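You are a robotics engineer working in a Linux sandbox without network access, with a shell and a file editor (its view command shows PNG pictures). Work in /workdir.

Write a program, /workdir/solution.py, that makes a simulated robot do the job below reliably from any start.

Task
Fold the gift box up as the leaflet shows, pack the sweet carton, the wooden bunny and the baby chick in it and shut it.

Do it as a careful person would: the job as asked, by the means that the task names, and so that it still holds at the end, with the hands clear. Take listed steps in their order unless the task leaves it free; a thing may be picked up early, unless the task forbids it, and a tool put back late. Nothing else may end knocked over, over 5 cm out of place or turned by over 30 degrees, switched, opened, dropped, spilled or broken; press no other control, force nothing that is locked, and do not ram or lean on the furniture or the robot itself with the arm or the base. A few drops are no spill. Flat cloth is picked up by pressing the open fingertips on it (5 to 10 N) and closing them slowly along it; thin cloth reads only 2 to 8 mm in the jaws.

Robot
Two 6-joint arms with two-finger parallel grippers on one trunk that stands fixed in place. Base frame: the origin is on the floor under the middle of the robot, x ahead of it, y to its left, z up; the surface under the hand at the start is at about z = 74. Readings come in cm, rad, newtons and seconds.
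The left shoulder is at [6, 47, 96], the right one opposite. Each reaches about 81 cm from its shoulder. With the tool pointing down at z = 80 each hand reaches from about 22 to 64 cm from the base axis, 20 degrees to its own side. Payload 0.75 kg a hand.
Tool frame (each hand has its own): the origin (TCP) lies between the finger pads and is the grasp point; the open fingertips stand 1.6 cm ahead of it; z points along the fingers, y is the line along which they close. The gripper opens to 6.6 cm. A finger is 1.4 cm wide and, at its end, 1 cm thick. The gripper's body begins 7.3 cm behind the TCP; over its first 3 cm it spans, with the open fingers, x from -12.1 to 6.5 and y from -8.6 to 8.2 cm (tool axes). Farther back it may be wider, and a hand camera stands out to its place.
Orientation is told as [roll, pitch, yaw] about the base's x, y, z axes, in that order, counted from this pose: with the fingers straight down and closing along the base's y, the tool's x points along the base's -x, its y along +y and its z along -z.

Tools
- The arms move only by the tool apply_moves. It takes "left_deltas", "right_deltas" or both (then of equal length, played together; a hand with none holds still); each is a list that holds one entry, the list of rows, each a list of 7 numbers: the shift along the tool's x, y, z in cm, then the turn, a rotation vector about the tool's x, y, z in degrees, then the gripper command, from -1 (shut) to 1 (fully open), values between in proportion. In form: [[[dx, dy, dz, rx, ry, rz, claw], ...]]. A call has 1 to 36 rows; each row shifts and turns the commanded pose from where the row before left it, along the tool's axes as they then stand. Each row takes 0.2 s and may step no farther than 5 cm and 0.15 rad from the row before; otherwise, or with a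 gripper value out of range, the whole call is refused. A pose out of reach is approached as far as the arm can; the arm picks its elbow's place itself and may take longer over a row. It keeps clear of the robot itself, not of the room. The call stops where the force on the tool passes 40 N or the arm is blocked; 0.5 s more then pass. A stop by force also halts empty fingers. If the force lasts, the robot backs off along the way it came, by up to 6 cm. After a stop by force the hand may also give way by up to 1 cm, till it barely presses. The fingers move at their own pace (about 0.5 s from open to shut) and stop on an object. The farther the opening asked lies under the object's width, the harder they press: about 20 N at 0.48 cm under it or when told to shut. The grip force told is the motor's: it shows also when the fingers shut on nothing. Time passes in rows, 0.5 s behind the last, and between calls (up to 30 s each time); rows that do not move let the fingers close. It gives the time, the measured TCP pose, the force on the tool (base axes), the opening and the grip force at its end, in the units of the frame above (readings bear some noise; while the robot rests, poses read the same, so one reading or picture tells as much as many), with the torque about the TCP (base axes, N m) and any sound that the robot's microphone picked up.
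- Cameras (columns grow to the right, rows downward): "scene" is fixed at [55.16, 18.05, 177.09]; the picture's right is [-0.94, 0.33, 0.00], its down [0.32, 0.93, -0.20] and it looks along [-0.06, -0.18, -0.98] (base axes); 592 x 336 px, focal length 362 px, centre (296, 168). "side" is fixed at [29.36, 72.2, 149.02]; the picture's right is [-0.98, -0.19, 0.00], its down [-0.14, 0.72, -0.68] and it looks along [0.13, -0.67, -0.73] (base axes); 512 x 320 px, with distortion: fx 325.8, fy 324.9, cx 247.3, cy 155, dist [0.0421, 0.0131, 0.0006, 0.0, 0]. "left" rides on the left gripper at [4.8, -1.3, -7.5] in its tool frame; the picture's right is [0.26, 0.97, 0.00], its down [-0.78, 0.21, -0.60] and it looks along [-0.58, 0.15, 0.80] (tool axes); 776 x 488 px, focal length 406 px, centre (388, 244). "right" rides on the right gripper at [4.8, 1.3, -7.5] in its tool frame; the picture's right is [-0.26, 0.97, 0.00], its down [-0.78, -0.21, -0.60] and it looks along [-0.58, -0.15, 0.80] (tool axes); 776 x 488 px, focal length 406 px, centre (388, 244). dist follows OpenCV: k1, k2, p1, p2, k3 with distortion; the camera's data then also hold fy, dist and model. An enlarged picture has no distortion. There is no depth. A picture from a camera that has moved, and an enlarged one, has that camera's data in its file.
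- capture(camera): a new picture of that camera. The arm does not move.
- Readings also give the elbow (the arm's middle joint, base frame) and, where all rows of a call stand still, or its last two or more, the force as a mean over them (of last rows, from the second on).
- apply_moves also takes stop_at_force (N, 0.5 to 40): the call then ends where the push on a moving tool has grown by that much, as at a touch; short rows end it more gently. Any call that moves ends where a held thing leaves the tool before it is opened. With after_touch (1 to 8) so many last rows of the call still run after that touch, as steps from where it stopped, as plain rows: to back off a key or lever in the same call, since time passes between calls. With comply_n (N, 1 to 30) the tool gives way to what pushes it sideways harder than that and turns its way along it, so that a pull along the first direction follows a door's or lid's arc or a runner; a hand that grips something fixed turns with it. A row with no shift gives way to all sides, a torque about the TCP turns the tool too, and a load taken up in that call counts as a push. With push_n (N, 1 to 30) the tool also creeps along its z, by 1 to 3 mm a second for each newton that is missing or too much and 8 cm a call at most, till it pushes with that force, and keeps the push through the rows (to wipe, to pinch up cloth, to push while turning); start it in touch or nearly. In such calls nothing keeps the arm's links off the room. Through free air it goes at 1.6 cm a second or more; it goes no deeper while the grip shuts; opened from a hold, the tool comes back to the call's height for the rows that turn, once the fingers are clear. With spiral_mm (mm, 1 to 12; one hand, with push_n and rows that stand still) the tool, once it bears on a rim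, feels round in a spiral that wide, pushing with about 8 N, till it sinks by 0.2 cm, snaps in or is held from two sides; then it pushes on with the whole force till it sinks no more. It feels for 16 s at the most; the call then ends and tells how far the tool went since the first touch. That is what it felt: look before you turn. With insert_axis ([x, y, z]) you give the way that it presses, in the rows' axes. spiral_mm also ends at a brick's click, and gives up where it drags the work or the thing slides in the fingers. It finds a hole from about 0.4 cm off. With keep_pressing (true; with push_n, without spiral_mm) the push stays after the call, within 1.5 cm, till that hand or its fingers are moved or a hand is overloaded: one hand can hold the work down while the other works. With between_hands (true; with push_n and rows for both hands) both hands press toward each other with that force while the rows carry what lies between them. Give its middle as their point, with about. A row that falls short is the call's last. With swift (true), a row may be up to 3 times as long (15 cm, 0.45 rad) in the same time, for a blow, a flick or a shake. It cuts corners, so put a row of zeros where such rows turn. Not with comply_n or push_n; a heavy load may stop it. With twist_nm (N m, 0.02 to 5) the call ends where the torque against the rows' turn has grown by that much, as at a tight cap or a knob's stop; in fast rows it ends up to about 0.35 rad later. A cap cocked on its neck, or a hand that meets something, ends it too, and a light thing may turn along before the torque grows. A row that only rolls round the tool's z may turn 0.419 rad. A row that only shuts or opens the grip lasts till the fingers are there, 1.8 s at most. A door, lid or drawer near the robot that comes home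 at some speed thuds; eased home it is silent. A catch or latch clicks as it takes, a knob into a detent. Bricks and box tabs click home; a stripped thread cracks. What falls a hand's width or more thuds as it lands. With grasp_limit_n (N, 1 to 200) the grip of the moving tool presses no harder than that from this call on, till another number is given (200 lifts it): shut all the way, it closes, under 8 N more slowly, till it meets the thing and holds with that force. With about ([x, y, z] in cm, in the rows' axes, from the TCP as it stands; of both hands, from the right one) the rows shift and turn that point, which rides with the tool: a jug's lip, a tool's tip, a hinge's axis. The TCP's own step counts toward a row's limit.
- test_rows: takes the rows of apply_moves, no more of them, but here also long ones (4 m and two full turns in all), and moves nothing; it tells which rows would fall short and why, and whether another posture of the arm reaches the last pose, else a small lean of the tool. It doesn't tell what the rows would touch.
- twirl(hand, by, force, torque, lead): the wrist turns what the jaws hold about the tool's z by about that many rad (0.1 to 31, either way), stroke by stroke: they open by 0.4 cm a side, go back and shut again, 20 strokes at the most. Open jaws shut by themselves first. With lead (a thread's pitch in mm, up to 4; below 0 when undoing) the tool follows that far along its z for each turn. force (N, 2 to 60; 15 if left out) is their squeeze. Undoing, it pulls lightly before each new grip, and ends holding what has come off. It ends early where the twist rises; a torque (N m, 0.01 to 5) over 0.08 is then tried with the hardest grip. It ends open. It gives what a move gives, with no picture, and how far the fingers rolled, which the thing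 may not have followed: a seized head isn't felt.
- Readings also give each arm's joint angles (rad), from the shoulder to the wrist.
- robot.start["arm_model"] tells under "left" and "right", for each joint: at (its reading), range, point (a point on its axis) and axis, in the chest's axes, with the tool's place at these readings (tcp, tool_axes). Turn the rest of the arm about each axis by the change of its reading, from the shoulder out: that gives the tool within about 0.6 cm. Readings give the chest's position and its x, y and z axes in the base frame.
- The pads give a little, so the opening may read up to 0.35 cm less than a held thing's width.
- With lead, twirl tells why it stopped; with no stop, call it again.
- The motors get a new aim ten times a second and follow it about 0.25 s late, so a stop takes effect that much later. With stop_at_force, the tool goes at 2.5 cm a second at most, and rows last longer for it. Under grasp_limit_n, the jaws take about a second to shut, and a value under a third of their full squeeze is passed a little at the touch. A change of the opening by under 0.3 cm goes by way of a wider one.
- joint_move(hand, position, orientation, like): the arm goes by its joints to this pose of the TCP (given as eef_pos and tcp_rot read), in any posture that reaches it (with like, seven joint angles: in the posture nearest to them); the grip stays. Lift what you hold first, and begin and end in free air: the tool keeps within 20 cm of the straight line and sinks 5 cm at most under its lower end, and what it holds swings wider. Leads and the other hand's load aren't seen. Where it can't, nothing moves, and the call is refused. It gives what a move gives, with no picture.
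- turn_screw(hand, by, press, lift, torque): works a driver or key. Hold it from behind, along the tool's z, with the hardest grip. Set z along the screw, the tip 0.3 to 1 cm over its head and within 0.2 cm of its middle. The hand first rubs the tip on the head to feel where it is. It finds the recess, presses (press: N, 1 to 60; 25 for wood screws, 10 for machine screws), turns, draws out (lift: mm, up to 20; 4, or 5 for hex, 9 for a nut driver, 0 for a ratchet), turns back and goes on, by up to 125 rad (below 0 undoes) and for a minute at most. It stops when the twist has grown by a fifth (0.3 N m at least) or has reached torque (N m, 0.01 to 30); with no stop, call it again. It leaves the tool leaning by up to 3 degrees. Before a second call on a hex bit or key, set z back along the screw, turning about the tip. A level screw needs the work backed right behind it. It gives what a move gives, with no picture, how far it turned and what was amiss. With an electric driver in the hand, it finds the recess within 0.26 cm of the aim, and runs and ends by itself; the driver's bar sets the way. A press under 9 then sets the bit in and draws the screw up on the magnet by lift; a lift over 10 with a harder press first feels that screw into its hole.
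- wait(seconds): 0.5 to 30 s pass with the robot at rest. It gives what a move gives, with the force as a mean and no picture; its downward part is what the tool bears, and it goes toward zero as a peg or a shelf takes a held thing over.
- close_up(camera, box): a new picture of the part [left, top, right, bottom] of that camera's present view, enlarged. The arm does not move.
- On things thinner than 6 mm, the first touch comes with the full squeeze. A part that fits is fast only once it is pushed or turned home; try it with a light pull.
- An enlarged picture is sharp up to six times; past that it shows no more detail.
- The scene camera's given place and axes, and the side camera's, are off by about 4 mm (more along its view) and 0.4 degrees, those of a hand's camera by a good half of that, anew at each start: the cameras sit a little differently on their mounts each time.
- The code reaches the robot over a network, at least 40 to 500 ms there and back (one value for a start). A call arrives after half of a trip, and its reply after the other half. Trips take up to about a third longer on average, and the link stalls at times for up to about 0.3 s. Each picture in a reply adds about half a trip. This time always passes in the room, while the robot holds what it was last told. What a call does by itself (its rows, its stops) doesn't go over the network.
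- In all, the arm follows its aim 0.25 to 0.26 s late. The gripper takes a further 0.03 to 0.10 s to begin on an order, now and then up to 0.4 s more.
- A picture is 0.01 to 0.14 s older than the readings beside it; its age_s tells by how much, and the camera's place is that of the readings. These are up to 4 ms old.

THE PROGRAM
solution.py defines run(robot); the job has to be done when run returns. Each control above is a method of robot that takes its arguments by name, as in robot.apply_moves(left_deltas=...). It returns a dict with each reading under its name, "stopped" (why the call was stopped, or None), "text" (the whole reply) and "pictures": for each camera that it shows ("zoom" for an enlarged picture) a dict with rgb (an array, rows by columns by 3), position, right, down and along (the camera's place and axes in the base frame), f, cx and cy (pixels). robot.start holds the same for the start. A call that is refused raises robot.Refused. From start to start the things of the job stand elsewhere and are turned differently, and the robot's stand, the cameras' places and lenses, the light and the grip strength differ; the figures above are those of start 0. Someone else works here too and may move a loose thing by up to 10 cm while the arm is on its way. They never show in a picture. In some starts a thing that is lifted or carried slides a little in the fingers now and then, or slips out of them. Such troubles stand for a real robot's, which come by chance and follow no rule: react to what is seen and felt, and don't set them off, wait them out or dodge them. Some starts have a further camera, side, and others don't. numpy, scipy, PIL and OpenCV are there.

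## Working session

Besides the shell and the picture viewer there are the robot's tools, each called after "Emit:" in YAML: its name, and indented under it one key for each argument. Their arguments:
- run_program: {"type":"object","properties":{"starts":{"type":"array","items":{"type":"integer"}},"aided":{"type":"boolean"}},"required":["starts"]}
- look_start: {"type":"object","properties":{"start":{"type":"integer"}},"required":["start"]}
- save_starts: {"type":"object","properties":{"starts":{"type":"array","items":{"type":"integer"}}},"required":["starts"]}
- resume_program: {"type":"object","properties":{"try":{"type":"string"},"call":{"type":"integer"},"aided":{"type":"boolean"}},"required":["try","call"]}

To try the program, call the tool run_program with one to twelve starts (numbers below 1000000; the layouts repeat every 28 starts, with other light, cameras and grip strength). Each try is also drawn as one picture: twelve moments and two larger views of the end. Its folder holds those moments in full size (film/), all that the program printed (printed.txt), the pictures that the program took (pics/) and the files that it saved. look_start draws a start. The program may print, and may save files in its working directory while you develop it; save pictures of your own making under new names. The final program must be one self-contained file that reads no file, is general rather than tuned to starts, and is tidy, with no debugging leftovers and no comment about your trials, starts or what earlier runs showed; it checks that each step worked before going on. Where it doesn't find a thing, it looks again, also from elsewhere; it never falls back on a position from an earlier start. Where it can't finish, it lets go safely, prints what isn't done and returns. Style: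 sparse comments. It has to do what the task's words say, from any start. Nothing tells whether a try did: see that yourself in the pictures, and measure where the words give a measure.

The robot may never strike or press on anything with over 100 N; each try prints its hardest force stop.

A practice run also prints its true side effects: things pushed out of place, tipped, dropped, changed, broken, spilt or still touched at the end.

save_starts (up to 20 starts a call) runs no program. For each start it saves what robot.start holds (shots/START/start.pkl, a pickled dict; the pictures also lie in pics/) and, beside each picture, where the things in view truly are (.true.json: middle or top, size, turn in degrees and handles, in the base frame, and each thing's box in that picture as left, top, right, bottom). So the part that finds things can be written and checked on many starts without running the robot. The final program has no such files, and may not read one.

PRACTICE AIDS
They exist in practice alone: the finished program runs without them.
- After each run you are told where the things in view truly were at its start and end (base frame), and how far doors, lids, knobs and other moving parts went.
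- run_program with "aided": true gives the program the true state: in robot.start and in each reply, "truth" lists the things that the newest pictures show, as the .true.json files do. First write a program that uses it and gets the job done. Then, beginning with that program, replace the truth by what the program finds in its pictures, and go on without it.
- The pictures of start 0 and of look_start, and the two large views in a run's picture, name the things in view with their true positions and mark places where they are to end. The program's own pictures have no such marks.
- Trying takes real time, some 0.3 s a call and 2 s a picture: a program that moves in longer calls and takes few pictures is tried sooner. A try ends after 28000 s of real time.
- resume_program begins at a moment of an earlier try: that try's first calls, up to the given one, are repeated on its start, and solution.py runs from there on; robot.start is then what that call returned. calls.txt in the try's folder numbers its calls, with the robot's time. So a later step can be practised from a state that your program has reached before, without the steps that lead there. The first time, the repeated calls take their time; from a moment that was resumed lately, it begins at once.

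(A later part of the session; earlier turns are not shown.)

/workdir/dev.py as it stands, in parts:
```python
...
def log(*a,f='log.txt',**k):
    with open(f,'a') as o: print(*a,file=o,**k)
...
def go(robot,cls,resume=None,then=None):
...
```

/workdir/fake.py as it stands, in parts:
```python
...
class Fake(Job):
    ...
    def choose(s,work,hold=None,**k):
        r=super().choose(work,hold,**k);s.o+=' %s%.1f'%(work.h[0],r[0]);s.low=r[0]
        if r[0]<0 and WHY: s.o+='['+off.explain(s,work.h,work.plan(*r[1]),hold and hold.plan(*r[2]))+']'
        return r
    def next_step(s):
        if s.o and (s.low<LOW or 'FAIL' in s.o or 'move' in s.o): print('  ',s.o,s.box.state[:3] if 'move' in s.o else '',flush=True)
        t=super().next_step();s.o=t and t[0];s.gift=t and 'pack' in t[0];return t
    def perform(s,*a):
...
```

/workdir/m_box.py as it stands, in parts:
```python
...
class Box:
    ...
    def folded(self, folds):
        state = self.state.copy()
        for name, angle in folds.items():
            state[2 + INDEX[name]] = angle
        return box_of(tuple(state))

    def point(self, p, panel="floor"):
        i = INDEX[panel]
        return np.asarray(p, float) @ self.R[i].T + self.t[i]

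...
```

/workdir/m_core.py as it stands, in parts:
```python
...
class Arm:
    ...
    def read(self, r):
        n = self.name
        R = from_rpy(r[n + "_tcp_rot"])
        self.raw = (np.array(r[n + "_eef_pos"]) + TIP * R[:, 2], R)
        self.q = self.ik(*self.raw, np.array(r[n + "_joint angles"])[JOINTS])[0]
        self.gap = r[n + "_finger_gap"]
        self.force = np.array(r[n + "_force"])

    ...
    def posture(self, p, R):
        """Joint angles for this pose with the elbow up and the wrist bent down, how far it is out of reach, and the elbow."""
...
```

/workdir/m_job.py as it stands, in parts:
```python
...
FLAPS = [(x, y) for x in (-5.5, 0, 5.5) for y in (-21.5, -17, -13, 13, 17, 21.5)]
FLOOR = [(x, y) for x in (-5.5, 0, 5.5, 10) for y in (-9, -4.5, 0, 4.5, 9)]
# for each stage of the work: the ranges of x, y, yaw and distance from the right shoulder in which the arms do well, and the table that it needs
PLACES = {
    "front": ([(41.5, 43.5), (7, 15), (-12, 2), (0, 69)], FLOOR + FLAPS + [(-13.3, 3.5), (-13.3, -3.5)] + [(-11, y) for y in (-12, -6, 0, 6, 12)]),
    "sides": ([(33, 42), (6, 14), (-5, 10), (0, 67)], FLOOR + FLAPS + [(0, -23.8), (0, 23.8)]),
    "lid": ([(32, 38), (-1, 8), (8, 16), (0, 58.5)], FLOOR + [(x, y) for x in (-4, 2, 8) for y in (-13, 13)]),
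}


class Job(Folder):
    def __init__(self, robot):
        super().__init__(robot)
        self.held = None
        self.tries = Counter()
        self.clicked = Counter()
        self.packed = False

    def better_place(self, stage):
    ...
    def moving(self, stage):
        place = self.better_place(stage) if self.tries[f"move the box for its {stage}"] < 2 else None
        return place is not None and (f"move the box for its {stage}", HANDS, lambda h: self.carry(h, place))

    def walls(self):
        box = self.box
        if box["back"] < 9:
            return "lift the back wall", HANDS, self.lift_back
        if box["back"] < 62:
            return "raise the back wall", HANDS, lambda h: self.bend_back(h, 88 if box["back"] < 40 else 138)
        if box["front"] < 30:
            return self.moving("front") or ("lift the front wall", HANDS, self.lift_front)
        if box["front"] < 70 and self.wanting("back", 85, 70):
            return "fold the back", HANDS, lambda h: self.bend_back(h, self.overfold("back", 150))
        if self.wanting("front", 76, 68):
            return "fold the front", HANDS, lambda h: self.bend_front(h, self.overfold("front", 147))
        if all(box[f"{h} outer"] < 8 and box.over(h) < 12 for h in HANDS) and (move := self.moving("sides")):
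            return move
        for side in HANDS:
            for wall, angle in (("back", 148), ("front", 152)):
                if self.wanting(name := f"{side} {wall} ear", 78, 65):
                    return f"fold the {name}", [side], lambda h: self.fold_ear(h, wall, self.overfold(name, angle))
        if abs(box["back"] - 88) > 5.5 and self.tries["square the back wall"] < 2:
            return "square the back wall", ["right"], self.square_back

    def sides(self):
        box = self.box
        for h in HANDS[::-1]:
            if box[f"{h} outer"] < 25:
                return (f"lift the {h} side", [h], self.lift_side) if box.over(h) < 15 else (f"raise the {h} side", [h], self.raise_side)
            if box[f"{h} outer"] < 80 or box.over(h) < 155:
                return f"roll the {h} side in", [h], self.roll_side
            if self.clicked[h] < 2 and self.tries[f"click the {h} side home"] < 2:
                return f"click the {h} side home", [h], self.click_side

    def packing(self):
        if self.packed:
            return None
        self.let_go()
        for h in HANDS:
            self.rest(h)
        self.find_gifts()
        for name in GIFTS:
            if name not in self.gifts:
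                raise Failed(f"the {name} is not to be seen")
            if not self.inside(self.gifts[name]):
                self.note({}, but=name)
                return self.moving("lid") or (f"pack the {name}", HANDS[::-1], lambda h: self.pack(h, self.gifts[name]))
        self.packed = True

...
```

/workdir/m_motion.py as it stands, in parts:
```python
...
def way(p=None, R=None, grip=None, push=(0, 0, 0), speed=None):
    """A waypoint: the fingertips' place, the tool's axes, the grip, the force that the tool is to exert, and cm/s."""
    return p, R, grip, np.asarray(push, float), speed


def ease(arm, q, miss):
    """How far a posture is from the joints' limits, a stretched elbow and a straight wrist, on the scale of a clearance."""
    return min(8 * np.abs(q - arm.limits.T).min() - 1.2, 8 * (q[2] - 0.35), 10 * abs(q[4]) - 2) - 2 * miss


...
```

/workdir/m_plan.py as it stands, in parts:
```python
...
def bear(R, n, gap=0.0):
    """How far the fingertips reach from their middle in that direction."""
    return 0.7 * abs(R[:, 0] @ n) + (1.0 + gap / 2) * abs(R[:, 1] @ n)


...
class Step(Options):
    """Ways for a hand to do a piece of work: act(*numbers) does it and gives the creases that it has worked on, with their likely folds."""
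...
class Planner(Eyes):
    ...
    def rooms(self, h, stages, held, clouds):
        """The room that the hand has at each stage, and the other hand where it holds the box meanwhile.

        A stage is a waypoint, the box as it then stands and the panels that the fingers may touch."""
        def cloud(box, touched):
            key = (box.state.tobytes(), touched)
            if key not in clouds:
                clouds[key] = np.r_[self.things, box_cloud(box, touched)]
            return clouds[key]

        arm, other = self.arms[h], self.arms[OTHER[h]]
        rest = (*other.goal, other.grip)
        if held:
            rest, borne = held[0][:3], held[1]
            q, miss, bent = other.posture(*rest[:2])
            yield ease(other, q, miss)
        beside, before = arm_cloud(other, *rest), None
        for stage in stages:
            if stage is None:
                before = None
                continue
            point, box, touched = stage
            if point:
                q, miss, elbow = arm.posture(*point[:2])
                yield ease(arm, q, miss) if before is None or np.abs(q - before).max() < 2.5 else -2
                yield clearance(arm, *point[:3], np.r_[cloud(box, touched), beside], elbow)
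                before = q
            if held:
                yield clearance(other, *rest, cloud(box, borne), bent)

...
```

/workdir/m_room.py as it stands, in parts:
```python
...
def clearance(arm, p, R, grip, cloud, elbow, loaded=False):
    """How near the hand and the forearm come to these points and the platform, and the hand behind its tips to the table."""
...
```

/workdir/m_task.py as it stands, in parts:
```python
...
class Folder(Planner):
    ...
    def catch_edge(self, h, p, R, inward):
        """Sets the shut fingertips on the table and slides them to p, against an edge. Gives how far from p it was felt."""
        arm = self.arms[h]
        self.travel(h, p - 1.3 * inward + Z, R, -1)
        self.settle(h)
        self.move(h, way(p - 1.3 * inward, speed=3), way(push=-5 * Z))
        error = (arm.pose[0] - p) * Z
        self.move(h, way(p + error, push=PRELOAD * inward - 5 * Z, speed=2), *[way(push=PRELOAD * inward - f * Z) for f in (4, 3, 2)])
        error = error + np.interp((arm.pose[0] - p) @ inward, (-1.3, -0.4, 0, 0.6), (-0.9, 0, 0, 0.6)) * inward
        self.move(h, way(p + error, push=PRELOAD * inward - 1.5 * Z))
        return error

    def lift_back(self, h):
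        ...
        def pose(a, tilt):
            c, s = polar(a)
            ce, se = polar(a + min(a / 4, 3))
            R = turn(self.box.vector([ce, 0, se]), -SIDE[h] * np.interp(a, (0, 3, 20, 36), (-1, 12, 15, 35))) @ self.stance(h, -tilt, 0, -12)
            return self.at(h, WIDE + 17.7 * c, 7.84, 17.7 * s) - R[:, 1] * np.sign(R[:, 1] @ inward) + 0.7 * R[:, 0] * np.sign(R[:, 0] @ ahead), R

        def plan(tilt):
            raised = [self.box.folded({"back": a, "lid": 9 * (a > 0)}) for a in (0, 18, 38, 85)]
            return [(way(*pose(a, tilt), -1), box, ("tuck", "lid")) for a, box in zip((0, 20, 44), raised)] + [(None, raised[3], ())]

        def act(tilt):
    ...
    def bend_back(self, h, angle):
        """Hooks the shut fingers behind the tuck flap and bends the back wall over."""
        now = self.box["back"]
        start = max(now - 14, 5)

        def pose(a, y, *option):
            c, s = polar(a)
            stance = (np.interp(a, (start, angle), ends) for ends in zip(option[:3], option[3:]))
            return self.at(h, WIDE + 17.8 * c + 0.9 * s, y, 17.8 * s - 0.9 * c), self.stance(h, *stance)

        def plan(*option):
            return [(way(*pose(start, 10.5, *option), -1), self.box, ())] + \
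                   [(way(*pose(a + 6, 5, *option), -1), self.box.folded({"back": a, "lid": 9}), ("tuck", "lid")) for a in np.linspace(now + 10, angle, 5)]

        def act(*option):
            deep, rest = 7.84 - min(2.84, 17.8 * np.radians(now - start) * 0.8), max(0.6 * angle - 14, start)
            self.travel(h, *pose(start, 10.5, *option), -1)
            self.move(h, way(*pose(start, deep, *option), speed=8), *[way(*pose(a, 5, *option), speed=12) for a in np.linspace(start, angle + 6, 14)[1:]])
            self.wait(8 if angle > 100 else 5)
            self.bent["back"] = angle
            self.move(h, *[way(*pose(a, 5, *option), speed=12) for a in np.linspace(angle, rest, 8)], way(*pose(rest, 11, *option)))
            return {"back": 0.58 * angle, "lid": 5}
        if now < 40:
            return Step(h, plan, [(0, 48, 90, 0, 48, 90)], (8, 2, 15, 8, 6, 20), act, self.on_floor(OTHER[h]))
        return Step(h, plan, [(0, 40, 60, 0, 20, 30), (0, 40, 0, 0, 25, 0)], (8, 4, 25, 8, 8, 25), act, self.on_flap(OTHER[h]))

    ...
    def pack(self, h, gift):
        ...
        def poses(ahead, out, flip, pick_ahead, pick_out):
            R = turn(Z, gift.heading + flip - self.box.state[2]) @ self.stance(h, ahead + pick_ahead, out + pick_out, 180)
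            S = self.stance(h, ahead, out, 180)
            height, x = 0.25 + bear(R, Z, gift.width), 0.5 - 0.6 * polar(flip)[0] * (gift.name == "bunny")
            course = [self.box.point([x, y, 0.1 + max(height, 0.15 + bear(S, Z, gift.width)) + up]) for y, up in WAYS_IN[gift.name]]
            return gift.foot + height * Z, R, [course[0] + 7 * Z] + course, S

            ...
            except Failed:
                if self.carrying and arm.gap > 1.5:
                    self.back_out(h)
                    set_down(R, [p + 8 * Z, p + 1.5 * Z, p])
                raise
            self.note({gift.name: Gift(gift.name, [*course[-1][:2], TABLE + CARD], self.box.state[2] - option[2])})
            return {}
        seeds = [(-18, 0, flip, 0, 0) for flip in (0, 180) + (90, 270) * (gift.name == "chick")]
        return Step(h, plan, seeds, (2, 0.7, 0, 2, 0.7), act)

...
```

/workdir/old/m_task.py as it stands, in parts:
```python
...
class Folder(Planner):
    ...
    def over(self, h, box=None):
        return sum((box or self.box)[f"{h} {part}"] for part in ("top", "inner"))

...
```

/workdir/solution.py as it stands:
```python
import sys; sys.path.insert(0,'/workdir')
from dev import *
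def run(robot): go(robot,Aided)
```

```bash
cd /workdir && python - <<'E'
s=open('m_task.py').read()
s=s.replace('''            raised = [self.box.folded({"back": a, "lid": 9 * (a > 0)}) for a in (0, 18, 38, 85)]
            return [(way(*pose(a, tilt), -1), box, ("tuck", "lid")) for a, box in zip((0, 20, 44), raised)] + [(None, raised[3], ())]
''','''            return [(way(*pose(a, tilt), -1), self.box.folded({"back": b, "lid": b / 4}), ("tuck", "lid")) for a, b in ((0, 0), (3, 2), (20, 17), (44, 38))]
''')
s=s.replace('''        start = max(now - 14, 5)

''','''        start = max(now - 14, 5)
        deep, rest = 7.84 - min(2.84, 17.8 * np.radians(now - start) * 0.8), max(0.6 * angle - 14, start)

''').replace('''            deep, rest = 7.84 - min(2.84, 17.8 * np.radians(now - start) * 0.8), max(0.6 * angle - 14, start)
            self.travel''','''            self.travel''')
s=s.replace('''[(way(*pose(start, 10.5, *option), -1), self.box, ())] + \\''','''[(way(*pose(start, y, *option), -1), self.box, ("tuck", "lid") * (y < 8)) for y in (10.5, deep)] + \\''')
s=s.replace("height, x = 0.25 + bear(R, Z, gift.width),","height, x = 0.25 + bear(R, Z, gift.width + 1.5),")
s=s.replace("return Step(h, plan, seeds, (2, 0.7, 0, 2, 0.7), act)",'return Step(h, plan, seeds, (2, 0.7, 0, 2.5, 0.7 if gift.name == "chick" else 1.6), act)')
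open('m_task.py','w').write(s)
s=open('m_plan.py').read()
s=s.replace('''            if point:
                q, miss, elbow = arm.posture(*point[:2])
                yield ease(arm, q, miss) if before is None or np.abs(q - before).max() < 2.5 else -2
                yield clearance(arm, *point[:3], np.r_[cloud(box, touched), beside], elbow)
                before = q
''','''            q, miss, elbow = arm.posture(*point[:2])
            yield ease(arm, q, miss) if before is None or np.abs(q - before).max() < 2.5 else -2
            yield clearance(arm, *point[:3], np.r_[cloud(box, touched), beside], elbow)
            before = q
''')
open('m_plan.py','w').write(s)
s=open('m_motion.py').read()
s=s.replace('''    return min(8 * np.abs(q - arm.limits.T).min() - 1.2, 8 * (q[2] - 0.35), 10 * abs(q[4]) - 2) - 2 * miss''','''    inside = np.minimum(q - arm.limits[:, 0], arm.limits[:, 1] - q).min()
    return min(8 * inside - 1.2, 40 * inside - 2.5, 8 * (q[2] - 0.35), 10 * abs(q[4]) - 2) - 2 * miss''')
open('m_motion.py','w').write(s)
s=open('m_job.py').read()
a=s.index('FLAPS =');b=s.index('class Job')
s=s[:a]+'''FLOOR = [(x, y) for x in (-5.5, 0, 5.5, 10) for y in (-9, -4.5, 0, 4.5, 9)]
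LEFT_FLAP, RIGHT_FLAP = ([(x, s * y) for x in (-5.5, 0, 5.5) for y in (13, 17, 21.5)] for s in (1, -1))
# for each stage of the work: the ranges of x, y, yaw and distance from the right shoulder in which the arms do well, and the table that it needs
PLACES = {
    "front wall": ([(41.5, 43.5), (7, 15), (-12, 2), (0, 69)], FLOOR + LEFT_FLAP + RIGHT_FLAP + [(-13.3, 3.5), (-13.3, -3.5)] + [(-11, y) for y in (-12, -6, 0, 6, 12)]),
    "right side": ([(33, 42), (6, 14), (-5, 10), (0, 67)], FLOOR + LEFT_FLAP + RIGHT_FLAP + [(0, -23.8)]),
    "rest": ([(33, 38), (-1, 8), (8, 16), (0, 58.5)], FLOOR + LEFT_FLAP + [(0, 23.8)] + [(x, -13) for x in (-4, 2, 8)]),
}


'''+s[b:]
s=s.replace('self.moving("front")','self.moving("front wall")').replace('self.moving("sides")','self.moving("right side")').replace('self.moving("lid")','self.moving("rest")')
s=s.replace("move the box for its {stage}","move the box for the {stage}")
s=s.replace('''            if box[f"{h} outer"] < 25:
                return (f"lift the {h} side", [h], self.lift_side) if box.over(h) < 15 else (f"raise the {h} side", [h], self.raise_side)
''','''            if box[f"{h} outer"] < 25 and box.over(h) < 15:
                return (h == "left" and self.moving("rest")) or (f"lift the {h} side", [h], self.lift_side)
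            if box[f"{h} outer"] < 25:
                return f"raise the {h} side", [h], self.raise_side
''')
open('m_job.py','w').write(s)
E
sed -i "s/or 'move' in s.o)/or 'move' in s.o and 0)/; s/if r\[0\]<0 and WHY/if r[0]<0 and r[0]>-2 and WHY/; s/s.low=r\[0\]/s.low=max(r[0],s.low)/; s/s.o=t and t\[0\];/s.o=t and t[0];s.low=-99;/" fake.py
time (python fake.py 14 20 16 15 13 26 > /tmp/a0 2>&1 & python fake.py 7 21 0 9 22 2 > /tmp/a1 2>&1; wait); cat /tmp/a0 /tmp/a1 | cut -c1-200
```

```text
14 [ 28.5   5.3 -22. ]
   done sim 1049 cpu 42
20 [ 25.9  13.3 -10. ]
   done sim 1050 cpu 32
16 [ 33.9   8.1 -23. ]
   done sim 1006 cpu 35
15 [30.1 15.3 16. ]
   pack the carton r-0.1[  L1||0.5tuck||0.5rtop] l-0.1[ 0.4lid L1||||0.5rtop] 
   done sim 1019 cpu 36
13 [33.5 16.  14. ]
   done sim 1026 cpu 31
26 [ 33.   20.3 -11. ]
   done sim 1031 cpu 38
7 [37.9 15.8 -8. ]
   raise the back wall l-0.4[  L1|-0.4lwing L1|||||] l-0.4[H 0.6lwing L1|-0.4lwing L1|||||] r-2.0 l-0.4[  L1|-0.4lwing L1|||||] 
   done sim 1012 cpu 39
21 [ 33.1  17.9 -10. ]
   roll the right side in r-0.2[ |||||| L1| L1| L1 0.6arm| L1] r-0.2[H |||||| L1| L1| L1| L1] r-0.2[ |||||| L1| L1| L1| L1] 
   done sim 1087 cpu 44
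0 [36.9 21.  -6. ]
   raise the back wall l-0.3[  L1|-0.3lwing L1|||||] l-0.2[H  L1|-0.2lwing L1|||||] r-5.7 l-0.3[ |-0.3lwing|||||] 
   done sim 1022 cpu 33
9 [ 35.7  10.9 -17. ]
   raise the back wall l-0.8[ -0.2lwing L1|-0.8lwing L1|||||] l-0.7[H 0.1lwing L1|-0.7lwing L1|||||] r-0.0[H |0.3rwing L1|||||] r-0.0[ |0.3rwing L1|||||] 
   done sim 1001 cpu 35
22 [38.1 10.8  7. ]
   done sim 1005 cpu 32
2 [ 28.3   2.4 -25. ]
   done sim 997 cpu 42
real	3m51.190s
user	7m17.521s
sys	0m8.506s
```

Emit:
run_program:
  starts: [0,2,10,15,21,22]
  aided: true

```text
start 0: the program ran to its end; ended at 182 s after 94 calls; force stops 0; side effects: none; picture: runs/063_start0/film.png
truly, at the start (base frame, cm): gift box middle [36.9, 21.0, 74.1], turned -96.0 degrees; sweet carton middle [56.2, -12.0, 75.5], turned -46.0 degrees; gift box inside top [37.3, 21.0, 74.2], turned -96.0 degrees; wooden bunny middle [50.6, -18.0, 75.3], turned -136.0 degrees; baby chick middle [44.6, -23.3, 76.1], turned -46.0 degrees; gift box right inner wall middle [34.8, 2.6, 74.1], turned to 0.0 degrees (shut 90.0, open 0.0); gift box right front ear middle [27.5, 10.8, 74.1], turned to -0.0 degrees (shut 90.0, open 0.0); gift box front wall middle [28.6, 22.0, 74.1], turned to -0.0 degrees (shut 90.0, open 0.0); gift box right outer wall middle [35.5, 9.0, 74.1], turned to -0.0 degrees (shut 90.0, open 0.0); gift box right wall top middle [35.2, 5.8, 74.1], turned to 0.0 degrees (shut 90.0, open 0.0); gift tray middle [50.5, -17.6, 74.5], turned -46.0 degrees; gift box right back ear middle [43.8, 9.0, 74.1], turned to 0.0 degrees (shut 90.0, open 0.0); gift box back wall middle [45.2, 20.1, 74.1], turned to -0.0 degrees (shut 90.0, open 0.0); gift box left front ear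 middle [30.0, 33.1, 74.1], turned to -0.0 degrees (shut 90.0, open 0.0); gift box left outer wall middle [38.2, 33.1, 74.1], turned to -0.0 degrees (shut 90.0, open 0.0); gift box left back ear middle [46.3, 31.2, 74.1], turned to 0.0 degrees (shut 90.0, open 0.0)
truly, at the end (base frame, cm): gift box middle [36.9, 21.0, 74.1], turned -96.0 degrees; sweet carton middle [56.2, -12.0, 75.5], turned -46.0 degrees; gift box inside top [37.3, 21.0, 74.2], turned -96.0 degrees; wooden bunny middle [50.6, -18.0, 75.3], turned -136.0 degrees; baby chick middle [44.6, -23.3, 76.1], turned -46.0 degrees; blue t-shirt middle [41.0, -58.8, 76.3]; gift box left inner wall middle [38.9, 39.4, 74.1], turned to 0.0 degrees (shut 90.0, open 0.0); gift box left front ear middle [30.0, 33.1, 74.1], turned to -0.0 degrees (shut 90.0, open 0.0); gift box left wall top middle [38.6, 36.3, 74.1], turned to 0.0 degrees (shut 90.0, open 0.0); gift box left outer wall middle [38.2, 33.1, 74.1], turned to -0.0 degrees (shut 90.0, open 0.0); gift box left back ear middle [46.3, 31.2, 74.1], turned to 0.0 degrees (shut 90.0, open 0.0); gift box front wall middle [28.6, 22.0, 74.1], turned to -0.0 degrees (shut 90.0, open 0.0)
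truly, parts that move: gift box right inner wall turns from 90 (shut) to 0 (open) degrees: 0 at the start, 0 to 0 on the way, 0 at the end; gift box right front ear turns from 90 (shut) to 0 (open) degrees: -0 at the start, -0 to -0 on the way, -0 at the end; gift box front wall turns from 90 (shut) to 0 (open) degrees: -0 at the start, -0 to -0 on the way, -0 at the end; gift box right outer wall turns from 90 (shut) to 0 (open) degrees: -0 at the start, -0 to -0 on the way, -0 at the end; gift box right wall top turns from 90 (shut) to 0 (open) degrees: 0 at the start, 0 to 0 on the way, 0 at the end; gift box right back ear turns from 90 (shut) to 0 (open) degrees: 0 at the start, 0 to 0 on the way, 0 at the end; gift box back wall turns from 90 (shut) to 0 (open) degrees: -0 at the start, -0 to -0 on the way, -0 at the end; gift box left front ear turns from 90 (shut) to 0 (open) degrees: -0 at the start, -0 to -0 on the way, -0 at the end

start 2: the program ran to its end; ended at 265 s after 119 calls; force stops 0; side effects: gift box is still touched; picture: runs/063_start2/film.png
truly, at the start (base frame, cm): gift box middle [28.3, 2.4, 74.1], turned -115.0 degrees; sweet carton middle [41.9, -26.7, 75.5], turned -64.0 degrees; gift box inside top [28.6, 2.2, 74.2], turned -115.0 degrees; wooden bunny middle [34.7, -30.7, 75.3], turned -154.0 degrees; baby chick middle [27.3, -33.9, 76.1], turned -64.0 degrees; gift tray middle [34.7, -30.3, 74.5], turned -64.0 degrees; gift box back wall middle [35.8, -1.2, 74.1], turned to -0.0 degrees (shut 90.0, open 0.0); gift box front wall middle [20.7, 6.0, 74.1], turned to 0.0 degrees (shut 90.0, open 0.0); gift box right lid wing middle [38.9, -14.2, 74.1], turned to 0.0 degrees (shut 90.0, open 0.0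); gift box left outer wall middle [33.4, 13.4, 74.1], turned to -0.0 degrees (shut 90.0, open 0.0); gift box right outer wall middle [23.1, -8.5, 74.1], turned to -0.0 degrees (shut 90.0, open 0.0); gift box left back ear middle [40.4, 9.0, 74.1], turned to 0.0 degrees (shut 90.0, open 0.0); gift box left front ear middle [25.6, 16.0, 74.1], turned to -0.0 degrees (shut 90.0, open 0.0); gift box right back ear middle [30.9, -11.2, 74.1], turned to 0.0 degrees (shut 90.0, open 0.0); gift box left wall top middle [34.8, 16.3, 74.1], turned to 0.0 degrees (shut 90.0, open 0.0); gift box right wall top middle [21.7, -11.4, 74.1], turned to 0.0 degrees (shut 90.0, open 0.0)
truly, at the end (base frame, cm): gift box middle [28.1, 2.4, 74.1], turned -117.0 degrees; sweet carton middle [41.9, -26.7, 75.5], turned -64.0 degrees; gift box inside top [28.4, 2.2, 74.2], turned -117.0 degrees; wooden bunny middle [34.7, -30.7, 75.3], turned -154.0 degrees; baby chick middle [27.3, -33.9, 76.1], turned -64.0 degrees; gift box back wall middle [35.5, -1.5, 74.1], turned to 0.0 degrees (shut 90.0, open 0.0); gift box front wall middle [20.7, 6.2, 74.1], turned to 0.1 degrees (shut 90.0, open 0.0); gift box left outer wall middle [33.6, 13.1, 74.1], turned to 0.3 degrees (shut 90.0, open 0.0); gift box right outer wall middle [22.5, -8.4, 74.1], turned to 0.0 degrees (shut 90.0, open 0.0); gift box left back ear middle [40.5, 8.6, 74.1], turned to 0.0 degrees (shut 90.0, open 0.0); gift box right back ear middle [30.2, -11.3, 74.1], turned to 0.1 degrees (shut 90.0, open 0.0); gift box left front ear middle [25.9, 16.1, 74.1], turned to 0.0 degrees (shut 90.0, open 0.0); gift box left wall top middle [35.1, 16.0, 74.1], turned to -0.0 degrees (shut 90.0, open 0.0); gift box lid middle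 [42.8, -5.2, 74.1], turned to -0.0 degrees (shut 90.0, open 0.0); gift box right wall top middle [21.0, -11.3, 74.1], turned to -0.0 degrees (shut 90.0, open 0.0); gift box left inner wall middle [36.6, 18.8, 74.1], turned to -0.0 degrees (shut 90.0, open 0.0)
truly, parts that move: gift box back wall turns from 90 (shut) to 0 (open) degrees: -0 at the start, -0 to 0.1 on the way, 0 at the end; gift box front wall turns from 90 (shut) to 0 (open) degrees: 0 at the start, 0 to 0.2 on the way, 0.1 at the end; gift box right lid wing turns from 90 (shut) to 0 (open) degrees: 0 at the start, 0 to 0 on the way, 0 at the end; gift box left outer wall turns from 90 (shut) to 0 (open) degrees: -0 at the start, -0 to 0.4 on the way, 0.3 at the end; gift box right outer wall turns from 90 (shut) to 0 (open) degrees: -0 at the start, -0 to 0.1 on the way, 0 at the end; gift box left back ear turns from 90 (shut) to 0 (open) degrees: 0 at the start, 0 to 0 on the way, 0 at the end; gift box left front ear turns from 90 (shut) to 0 (open) degrees: -0 at the start, -0 to -0 on the way, 0 at the end; gift box right back ear turns from 90 (shut) to 0 (open) degrees: 0 at the start, 0 to 0.1 on the way, 0.1 at the end

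start 10: the program ran to its end; ended at 239 s after 111 calls; force stops 0; side effects: gift box is still touched; picture: runs/063_start10/film.png
truly, at the start (base frame, cm): gift box middle [30.8, 11.4, 74.1], turned -59.0 degrees; sweet carton middle [40.8, -21.2, 75.5], turned -10.0 degrees; gift box inside top [31.2, 11.6, 74.2], turned -59.0 degrees; wooden bunny middle [39.8, -29.4, 75.3], turned -100.0 degrees; baby chick middle [38.0, -37.2, 76.1], turned -10.0 degrees; gift tray middle [39.4, -29.1, 74.5], turned -10.0 degrees; gift box front wall middle [23.7, 7.1, 74.1], turned to 0.0 degrees (shut 90.0, open 0.0); gift box right front ear middle [29.6, -2.4, 74.1], turned to -0.0 degrees (shut 90.0, open 0.0); gift box right outer wall middle [37.1, 1.0, 74.1], turned to -0.0 degrees (shut 90.0, open 0.0); gift box right wall top middle [38.7, -1.8, 74.1], turned to 0.0 degrees (shut 90.0, open 0.0); checked napkin middle [46.5, -60.1, 75.5]; gift box right inner wall middle [40.4, -4.5, 74.1], turned to 0.0 degrees (shut 90.0, open 0.0); gift box back wall middle [38.0, 15.7, 74.1], turned to -0.0 degrees (shut 90.0, open 0.0); gift box right back ear middle [43.6, 6.0, 74.1], turned to 0.0 degrees (shut 90.0, open 0.0); gift box left front ear middle [18.0, 16.7, 74.1], turned to -0.0 degrees (shut 90.0, open 0.0); gift box left outer wall middle [24.6, 21.7, 74.1], turned to -0.0 degrees (shut 90.0, open 0.0)
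truly, at the end (base frame, cm): gift box middle [31.2, 11.4, 74.1], turned -64.0 degrees; sweet carton middle [40.8, -21.2, 75.5], turned -10.0 degrees; gift box inside top [31.5, 11.6, 74.2], turned -64.0 degrees; wooden bunny middle [39.8, -29.4, 75.3], turned -100.0 degrees; baby chick middle [38.0, -37.2, 76.1], turned -10.0 degrees; gift box front wall middle [23.7, 7.7, 74.1], turned to 0.2 degrees (shut 90.0, open 0.0); gift box back wall middle [38.7, 15.1, 74.1], turned to 0.0 degrees (shut 90.0, open 0.0); gift box right outer wall middle [36.5, 0.5, 74.1], turned to 0.2 degrees (shut 90.0, open 0.0); gift box right front ear middle [28.8, -2.3, 74.1], turned to 0.0 degrees (shut 90.0, open 0.0); gift box right back ear middle [43.5, 5.0, 74.1], turned to 0.0 degrees (shut 90.0, open 0.0); gift box right wall top middle [38.0, -2.4, 74.1], turned to -0.0 degrees (shut 90.0, open 0.0); gift box left outer wall middle [25.8, 22.2, 74.1], turned to 0.1 degrees (shut 90.0, open 0.0); gift box left front ear middle [18.9, 17.8, 74.1], turned to 0.0 degrees (shut 90.0, open 0.0); gift box left back ear middle [33.6, 25.0, 74.1], turned to 0.2 degrees (shut 90.0, open 0.0); gift box right inner wall middle [39.4, -5.2, 74.1], turned to -0.0 degrees (shut 90.0, open 0.0); gift box left wall top middle [24.4, 25.1, 74.1], turned to -0.0 degrees (shut 90.0, open 0.0)
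truly, parts that move: gift box front wall turns from 90 (shut) to 0 (open) degrees: 0 at the start, 0 to 0.2 on the way, 0.2 at the end; gift box right front ear turns from 90 (shut) to 0 (open) degrees: -0 at the start, -0 to -0 on the way, 0 at the end; gift box right outer wall turns from 90 (shut) to 0 (open) degrees: -0 at the start, -0 to 0.3 on the way, 0.2 at the end; gift box right wall top turns from 90 (shut) to 0 (open) degrees: 0 at the start, 0 to 0 on the way, -0 at the end; gift box right inner wall turns from 90 (shut) to 0 (open) degrees: 0 at the start, 0 to 0 on the way, -0 at the end; gift box back wall turns from 90 (shut) to 0 (open) degrees: -0 at the start, -0 to 0.1 on the way, 0 at the end; gift box right back ear turns from 90 (shut) to 0 (open) degrees: 0 at the start, 0 to 0 on the way, 0 at the end; gift box left front ear turns from 90 (shut) to 0 (open) degrees: -0 at the start, -0 to 0.1 on the way, 0 at the end

start 15: the program ran to its end; ended at 131 s after 57 calls; force stops 0; side effects: gift box is still touched; picture: runs/063_start15/film.png
truly, at the start (base frame, cm): gift box middle [30.1, 15.3, 74.1], turned -74.0 degrees; sweet carton middle [52.8, 1.5, 75.5], turned -3.0 degrees; gift box inside top [30.5, 15.4, 74.2], turned -74.0 degrees; wooden bunny middle [52.8, -6.7, 75.3], turned -93.0 degrees; baby chick middle [52.0, -14.7, 76.1], turned -3.0 degrees; gift box right inner wall middle [35.2, -2.5, 74.1], turned to 0.0 degrees (shut 90.0, open 0.0); gift box back wall middle [38.2, 17.6, 74.1], turned to -0.0 degrees (shut 90.0, open 0.0); gift box lid middle [46.1, 19.8, 74.1], turned to -0.0 degrees (shut 90.0, open 0.0); gift box left back ear middle [34.9, 28.3, 74.1], turned to 0.0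 degrees (shut 90.0, open 0.0); gift box left lid wing middle [43.3, 29.9, 74.1], turned to 0.0 degrees (shut 90.0, open 0.0); gift box right wall top middle [34.3, 0.5, 74.1], turned to 0.0 degrees (shut 90.0, open 0.0); gift box right outer wall middle [33.4, 3.6, 74.1], turned to -0.0 degrees (shut 90.0, open 0.0); gift box tuck flap middle [53.7, 22.0, 74.1], turned to -0.0 degrees (shut 90.0, open 0.0); gift box right front ear middle [25.3, 2.3, 74.1], turned to -0.0 degrees (shut 90.0, open 0.0); gift box left outer wall middle [26.8, 26.9, 74.1], turned to -0.0 degrees (shut 90.0, open 0.0); gift box right lid wing middle [49.1, 9.7, 74.1], turned to 0.0 degrees (shut 90.0, open 0.0)
truly, at the end (base frame, cm): gift box middle [30.3, 15.2, 74.1], turned -76.0 degrees; sweet carton middle [52.8, 1.5, 75.5], turned -3.0 degrees; gift box inside top [30.7, 15.3, 74.2], turned -76.0 degrees; wooden bunny middle [52.8, -6.7, 75.3], turned -93.0 degrees; baby chick middle [52.0, -14.7, 76.1], turned -3.0 degrees; gift box front wall middle [22.2, 13.3, 74.1], turned to 0.2 degrees (shut 90.0, open 0.0); gift box back wall middle [38.4, 17.2, 74.7], turned to 10.8 degrees (shut 90.0, open 0.0); gift box right outer wall middle [33.2, 3.5, 74.1], turned to 0.2 degrees (shut 90.0, open 0.0); gift box right front ear middle [25.0, 2.4, 74.1], turned to 0.0 degrees (shut 90.0, open 0.0); gift box right back ear middle [40.9, 6.3, 74.6], turned to 0.0 degrees (shut 90.0, open 0.0); gift box right wall top middle [34.0, 0.4, 74.1], turned to -0.0 degrees (shut 90.0, open 0.0); gift box left outer wall middle [27.4, 27.0, 74.1], turned to 0.0 degrees (shut 90.0, open 0.0); gift box left front ear middle [19.7, 24.1, 74.1], turned to 0.0 degrees (shut 90.0, open 0.0); gift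 box right inner wall middle [34.7, -2.7, 74.1], turned to -0.0 degrees (shut 90.0, open 0.0); gift box left back ear middle [35.5, 28.1, 74.6], turned to 0.0 degrees (shut 90.0, open 0.0); gift box lid middle [46.2, 19.2, 76.1], turned to -1.5 degrees (shut 90.0, open 0.0)
truly, parts that move: gift box right inner wall turns from 90 (shut) to 0 (open) degrees: 0 at the start, 0 to 0 on the way, -0 at the end; gift box back wall turns from 90 (shut) to 0 (open) degrees: -0 at the start, -0 to 36.6 on the way, 10.8 at the end; gift box lid turns from 90 (shut) to 0 (open) degrees: -0 at the start, -1.5 to 11.5 on the way, -1.5 at the end; gift box left back ear turns from 90 (shut) to 0 (open) degrees: 0 at the start, 0 to 0 on the way, 0 at the end; gift box left lid wing turns from 90 (shut) to 0 (open) degrees: 0 at the start, 0 to 0 on the way, 0 at the end; gift box right wall top turns from 90 (shut) to 0 (open) degrees: 0 at the start, 0 to 0 on the way, -0 at the end; gift box right outer wall turns from 90 (shut) to 0 (open) degrees: -0 at the start, -0 to 0.2 on the way, 0.2 at the end; gift box tuck flap turns from 90 (shut) to 0 (open) degrees: -0 at the start, -0 to 1.1 on the way, 1.1 at the end

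start 21: the program ran to its end; ended at 187 s after 98 calls; force stops 0; side effects: none; picture: runs/063_start21/film.png
truly, at the start (base frame, cm): gift box middle [33.1, 17.9, 74.1], turned -100.0 degrees; sweet carton middle [49.7, -19.6, 75.5], turned -123.0 degrees; gift box inside top [33.5, 17.9, 74.2], turned -100.0 degrees; wooden bunny middle [42.6, -15.5, 75.3], turned 147.0 degrees; baby chick middle [36.1, -10.8, 76.1], turned -123.0 degrees; gift tray middle [43.0, -15.3, 74.5], turned -123.0 degrees; gift box right inner wall middle [29.8, -0.3, 74.1], turned to 0.0 degrees (shut 90.0, open 0.0); gift box front wall middle [25.0, 19.5, 74.1], turned to 0.0 degrees (shut 90.0, open 0.0); gift box right wall top middle [30.3, 2.9, 74.1], turned to 0.0 degrees (shut 90.0, open 0.0); gift box right outer wall middle [30.9, 6.0, 74.1], turned to -0.0 degrees (shut 90.0, open 0.0); gift box right front ear middle [23.1, 8.4, 74.1], turned to -0.0 degrees (shut 90.0, open 0.0); gift box back wall middle [41.4, 16.4, 74.1], turned to -0.0 degrees (shut 90.0, open 0.0); gift box right back ear middle [39.2, 5.4, 74.1], turned to 0.0 degrees (shut 90.0, open 0.0); gift box left front ear middle [27.1, 30.4, 74.1], turned to -0.0 degrees (shut 90.0, open 0.0); gift box left outer wall middle [35.3, 29.8, 74.1], turned to -0.0 degrees (shut 90.0, open 0.0); gift box left back ear middle [43.2, 27.5, 74.1], turned to 0.0 degrees (shut 90.0, open 0.0)
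truly, at the end (base frame, cm): gift box middle [33.0, 18.1, 74.1], turned -101.0 degrees; sweet carton middle [49.7, -19.6, 75.5], turned -123.0 degrees; gift box inside top [33.3, 18.0, 74.2], turned -101.0 degrees; wooden bunny middle [42.6, -15.5, 75.3], turned 147.0 degrees; baby chick middle [38.2, -12.9, 76.1], turned -123.0 degrees; gift box right inner wall middle [29.4, -0.1, 74.1], turned to -0.0 degrees (shut 90.0, open 0.0); gift box left inner wall middle [36.5, 36.3, 74.1], turned to -0.0 degrees (shut 90.0, open 0.0); gift box right wall top middle [30.0, 3.1, 74.1], turned to -0.0 degrees (shut 90.0, open 0.0); gift box left wall top middle [35.9, 33.2, 74.1], turned to 0.0 degrees (shut 90.0, open 0.0); gift box left front ear middle [27.0, 30.7, 74.1], turned to -0.0 degrees (shut 90.0, open 0.0); gift box left outer wall middle [35.3, 30.0, 74.1], turned to 0.0 degrees (shut 90.0, open 0.0); gift box right outer wall middle [30.7, 6.2, 74.1], turned to 0.0 degrees (shut 90.0, open 0.0); gift box right back ear middle [38.9, 5.6, 74.1], turned to 0.0 degrees (shut 90.0, open 0.0); gift box right front ear middle [22.8, 8.7, 74.1], turned to 0.0 degrees (shut 90.0, open 0.0); gift tray middle [43.0, -15.3, 74.5], turned -123.0 degrees; gift box left back ear middle [43.1, 27.6, 74.1], turned to 0.0 degrees (shut 90.0, open 0.0)
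truly, parts that move: gift box right inner wall turns from 90 (shut) to 0 (open) degrees: 0 at the start, 0 to 0 on the way, -0 at the end; gift box front wall turns from 90 (shut) to 0 (open) degrees: 0 at the start, 0 to 0.3 on the way, 0.3 at the end; gift box right wall top turns from 90 (shut) to 0 (open) degrees: 0 at the start, 0 to 0 on the way, -0 at the end; gift box right outer wall turns from 90 (shut) to 0 (open) degrees: -0 at the start, -0 to -0 on the way, 0 at the end; gift box right front ear turns from 90 (shut) to 0 (open) degrees: -0 at the start, -0 to -0 on the way, 0 at the end; gift box back wall turns from 90 (shut) to 0 (open) degrees: -0 at the start, -0 to 0.1 on the way, -0 at the end; gift box right back ear turns from 90 (shut) to 0 (open) degrees: 0 at the start, 0 to 0 on the way, 0 at the end; gift box left front ear turns from 90 (shut) to 0 (open) degrees: -0 at the start, -0 to -0 on the way, -0 at the end

start 22: the program ran to its end; ended at 151 s after 69 calls; force stops 0; side effects: gift box is still touched; picture: runs/063_start22/film.png
truly, at the start (base frame, cm): gift box middle [38.1, 10.8, 74.1], turned -83.0 degrees; sweet carton middle [43.1, -22.4, 75.5], turned -16.0 degrees; gift box inside top [38.5, 10.8, 74.2], turned -83.0 degrees; wooden bunny middle [41.3, -30.4, 75.3], turned -106.0 degrees; baby chick middle [38.7, -38.0, 76.1], turned -16.0 degrees; gift tray middle [40.9, -30.1, 74.5], turned -16.0 degrees; gift box right inner wall middle [40.4, -7.6, 74.1], turned to 0.0 degrees (shut 90.0, open 0.0); gift box front wall middle [29.9, 9.7, 74.1], turned to 0.0 degrees (shut 90.0, open 0.0); gift box right wall top middle [40.0, -4.4, 74.1], turned to 0.0 degrees (shut 90.0,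 open 0.0); gift box right front ear middle [31.4, -1.3, 74.1], turned to -0.0 degrees (shut 90.0, open 0.0); gift box right outer wall middle [39.6, -1.2, 74.1], turned to -0.0 degrees (shut 90.0, open 0.0); gift box left front ear middle [28.6, 20.9, 74.1], turned to -0.0 degrees (shut 90.0, open 0.0); gift box back wall middle [46.4, 11.8, 74.1], turned to -0.0 degrees (shut 90.0, open 0.0); gift box right back ear middle [47.6, 0.7, 74.1], turned to 0.0 degrees (shut 90.0, open 0.0); gift box left outer wall middle [36.6, 22.8, 74.1], turned to -0.0 degrees (shut 90.0, open 0.0); gift box left wall top middle [36.2, 26.0, 74.1], turned to 0.0 degrees (shut 90.0, open 0.0)
truly, at the end (base frame, cm): gift box middle [38.4, 10.8, 74.1], turned -86.0 degrees; sweet carton middle [43.1, -22.4, 75.5], turned -16.0 degrees; gift box inside top [38.8, 10.8, 74.2], turned -86.0 degrees; wooden bunny middle [41.3, -30.4, 75.3], turned -106.0 degrees; baby chick middle [38.7, -38.0, 76.1], turned -16.0 degrees; gift box back wall middle [46.6, 11.3, 74.7], turned to 11.9 degrees (shut 90.0, open 0.0); gift box right outer wall middle [39.2, -1.3, 74.1], turned to 0.2 degrees (shut 90.0, open 0.0); gift box front wall middle [30.1, 10.2, 74.1], turned to 0.1 degrees (shut 90.0, open 0.0); gift box right back ear middle [47.2, 0.2, 74.7], turned to 0.0 degrees (shut 90.0, open 0.0); gift box right front ear middle [31.0, -0.9, 74.1], turned to 0.0 degrees (shut 90.0, open 0.0); gift box right wall top middle [39.4, -4.5, 74.1], turned to -0.0 degrees (shut 90.0, open 0.0); gift box left outer wall middle [37.5, 22.9, 74.1], turned to 0.0 degrees (shut 90.0, open 0.0); gift box right inner wall middle [39.6, -7.7, 74.1], turned to -0.0 degrees (shut 90.0, open 0.0); gift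 box lid middle [54.7, 11.9, 76.3], turned to -0.8 degrees (shut 90.0, open 0.0); gift box left back ear middle [45.7, 22.5, 74.7], turned to 0.0 degrees (shut 90.0, open 0.0); gift box left front ear middle [29.4, 21.4, 74.1], turned to 0.0 degrees (shut 90.0, open 0.0)
truly, parts that move: gift box right inner wall turns from 90 (shut) to 0 (open) degrees: 0 at the start, 0 to 0 on the way, -0 at the end; gift box front wall turns from 90 (shut) to 0 (open) degrees: 0 at the start, 0 to 0.1 on the way, 0.1 at the end; gift box right wall top turns from 90 (shut) to 0 (open) degrees: 0 at the start, 0 to 0 on the way, -0 at the end; gift box right front ear turns from 90 (shut) to 0 (open) degrees: -0 at the start, -0 to -0 on the way, 0 at the end; gift box right outer wall turns from 90 (shut) to 0 (open) degrees: -0 at the start, -0 to 0.2 on the way, 0.2 at the end; gift box left front ear turns from 90 (shut) to 0 (open) degrees: -0 at the start, -0 to -0 on the way, 0 at the end; gift box back wall turns from 90 (shut) to 0 (open) degrees: -0 at the start, -0 to 37.3 on the way, 11.9 at the end; gift box right back ear turns from 90 (shut) to 0 (open) degrees: 0 at the start, 0 to 0 on the way, 0 at the end
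```

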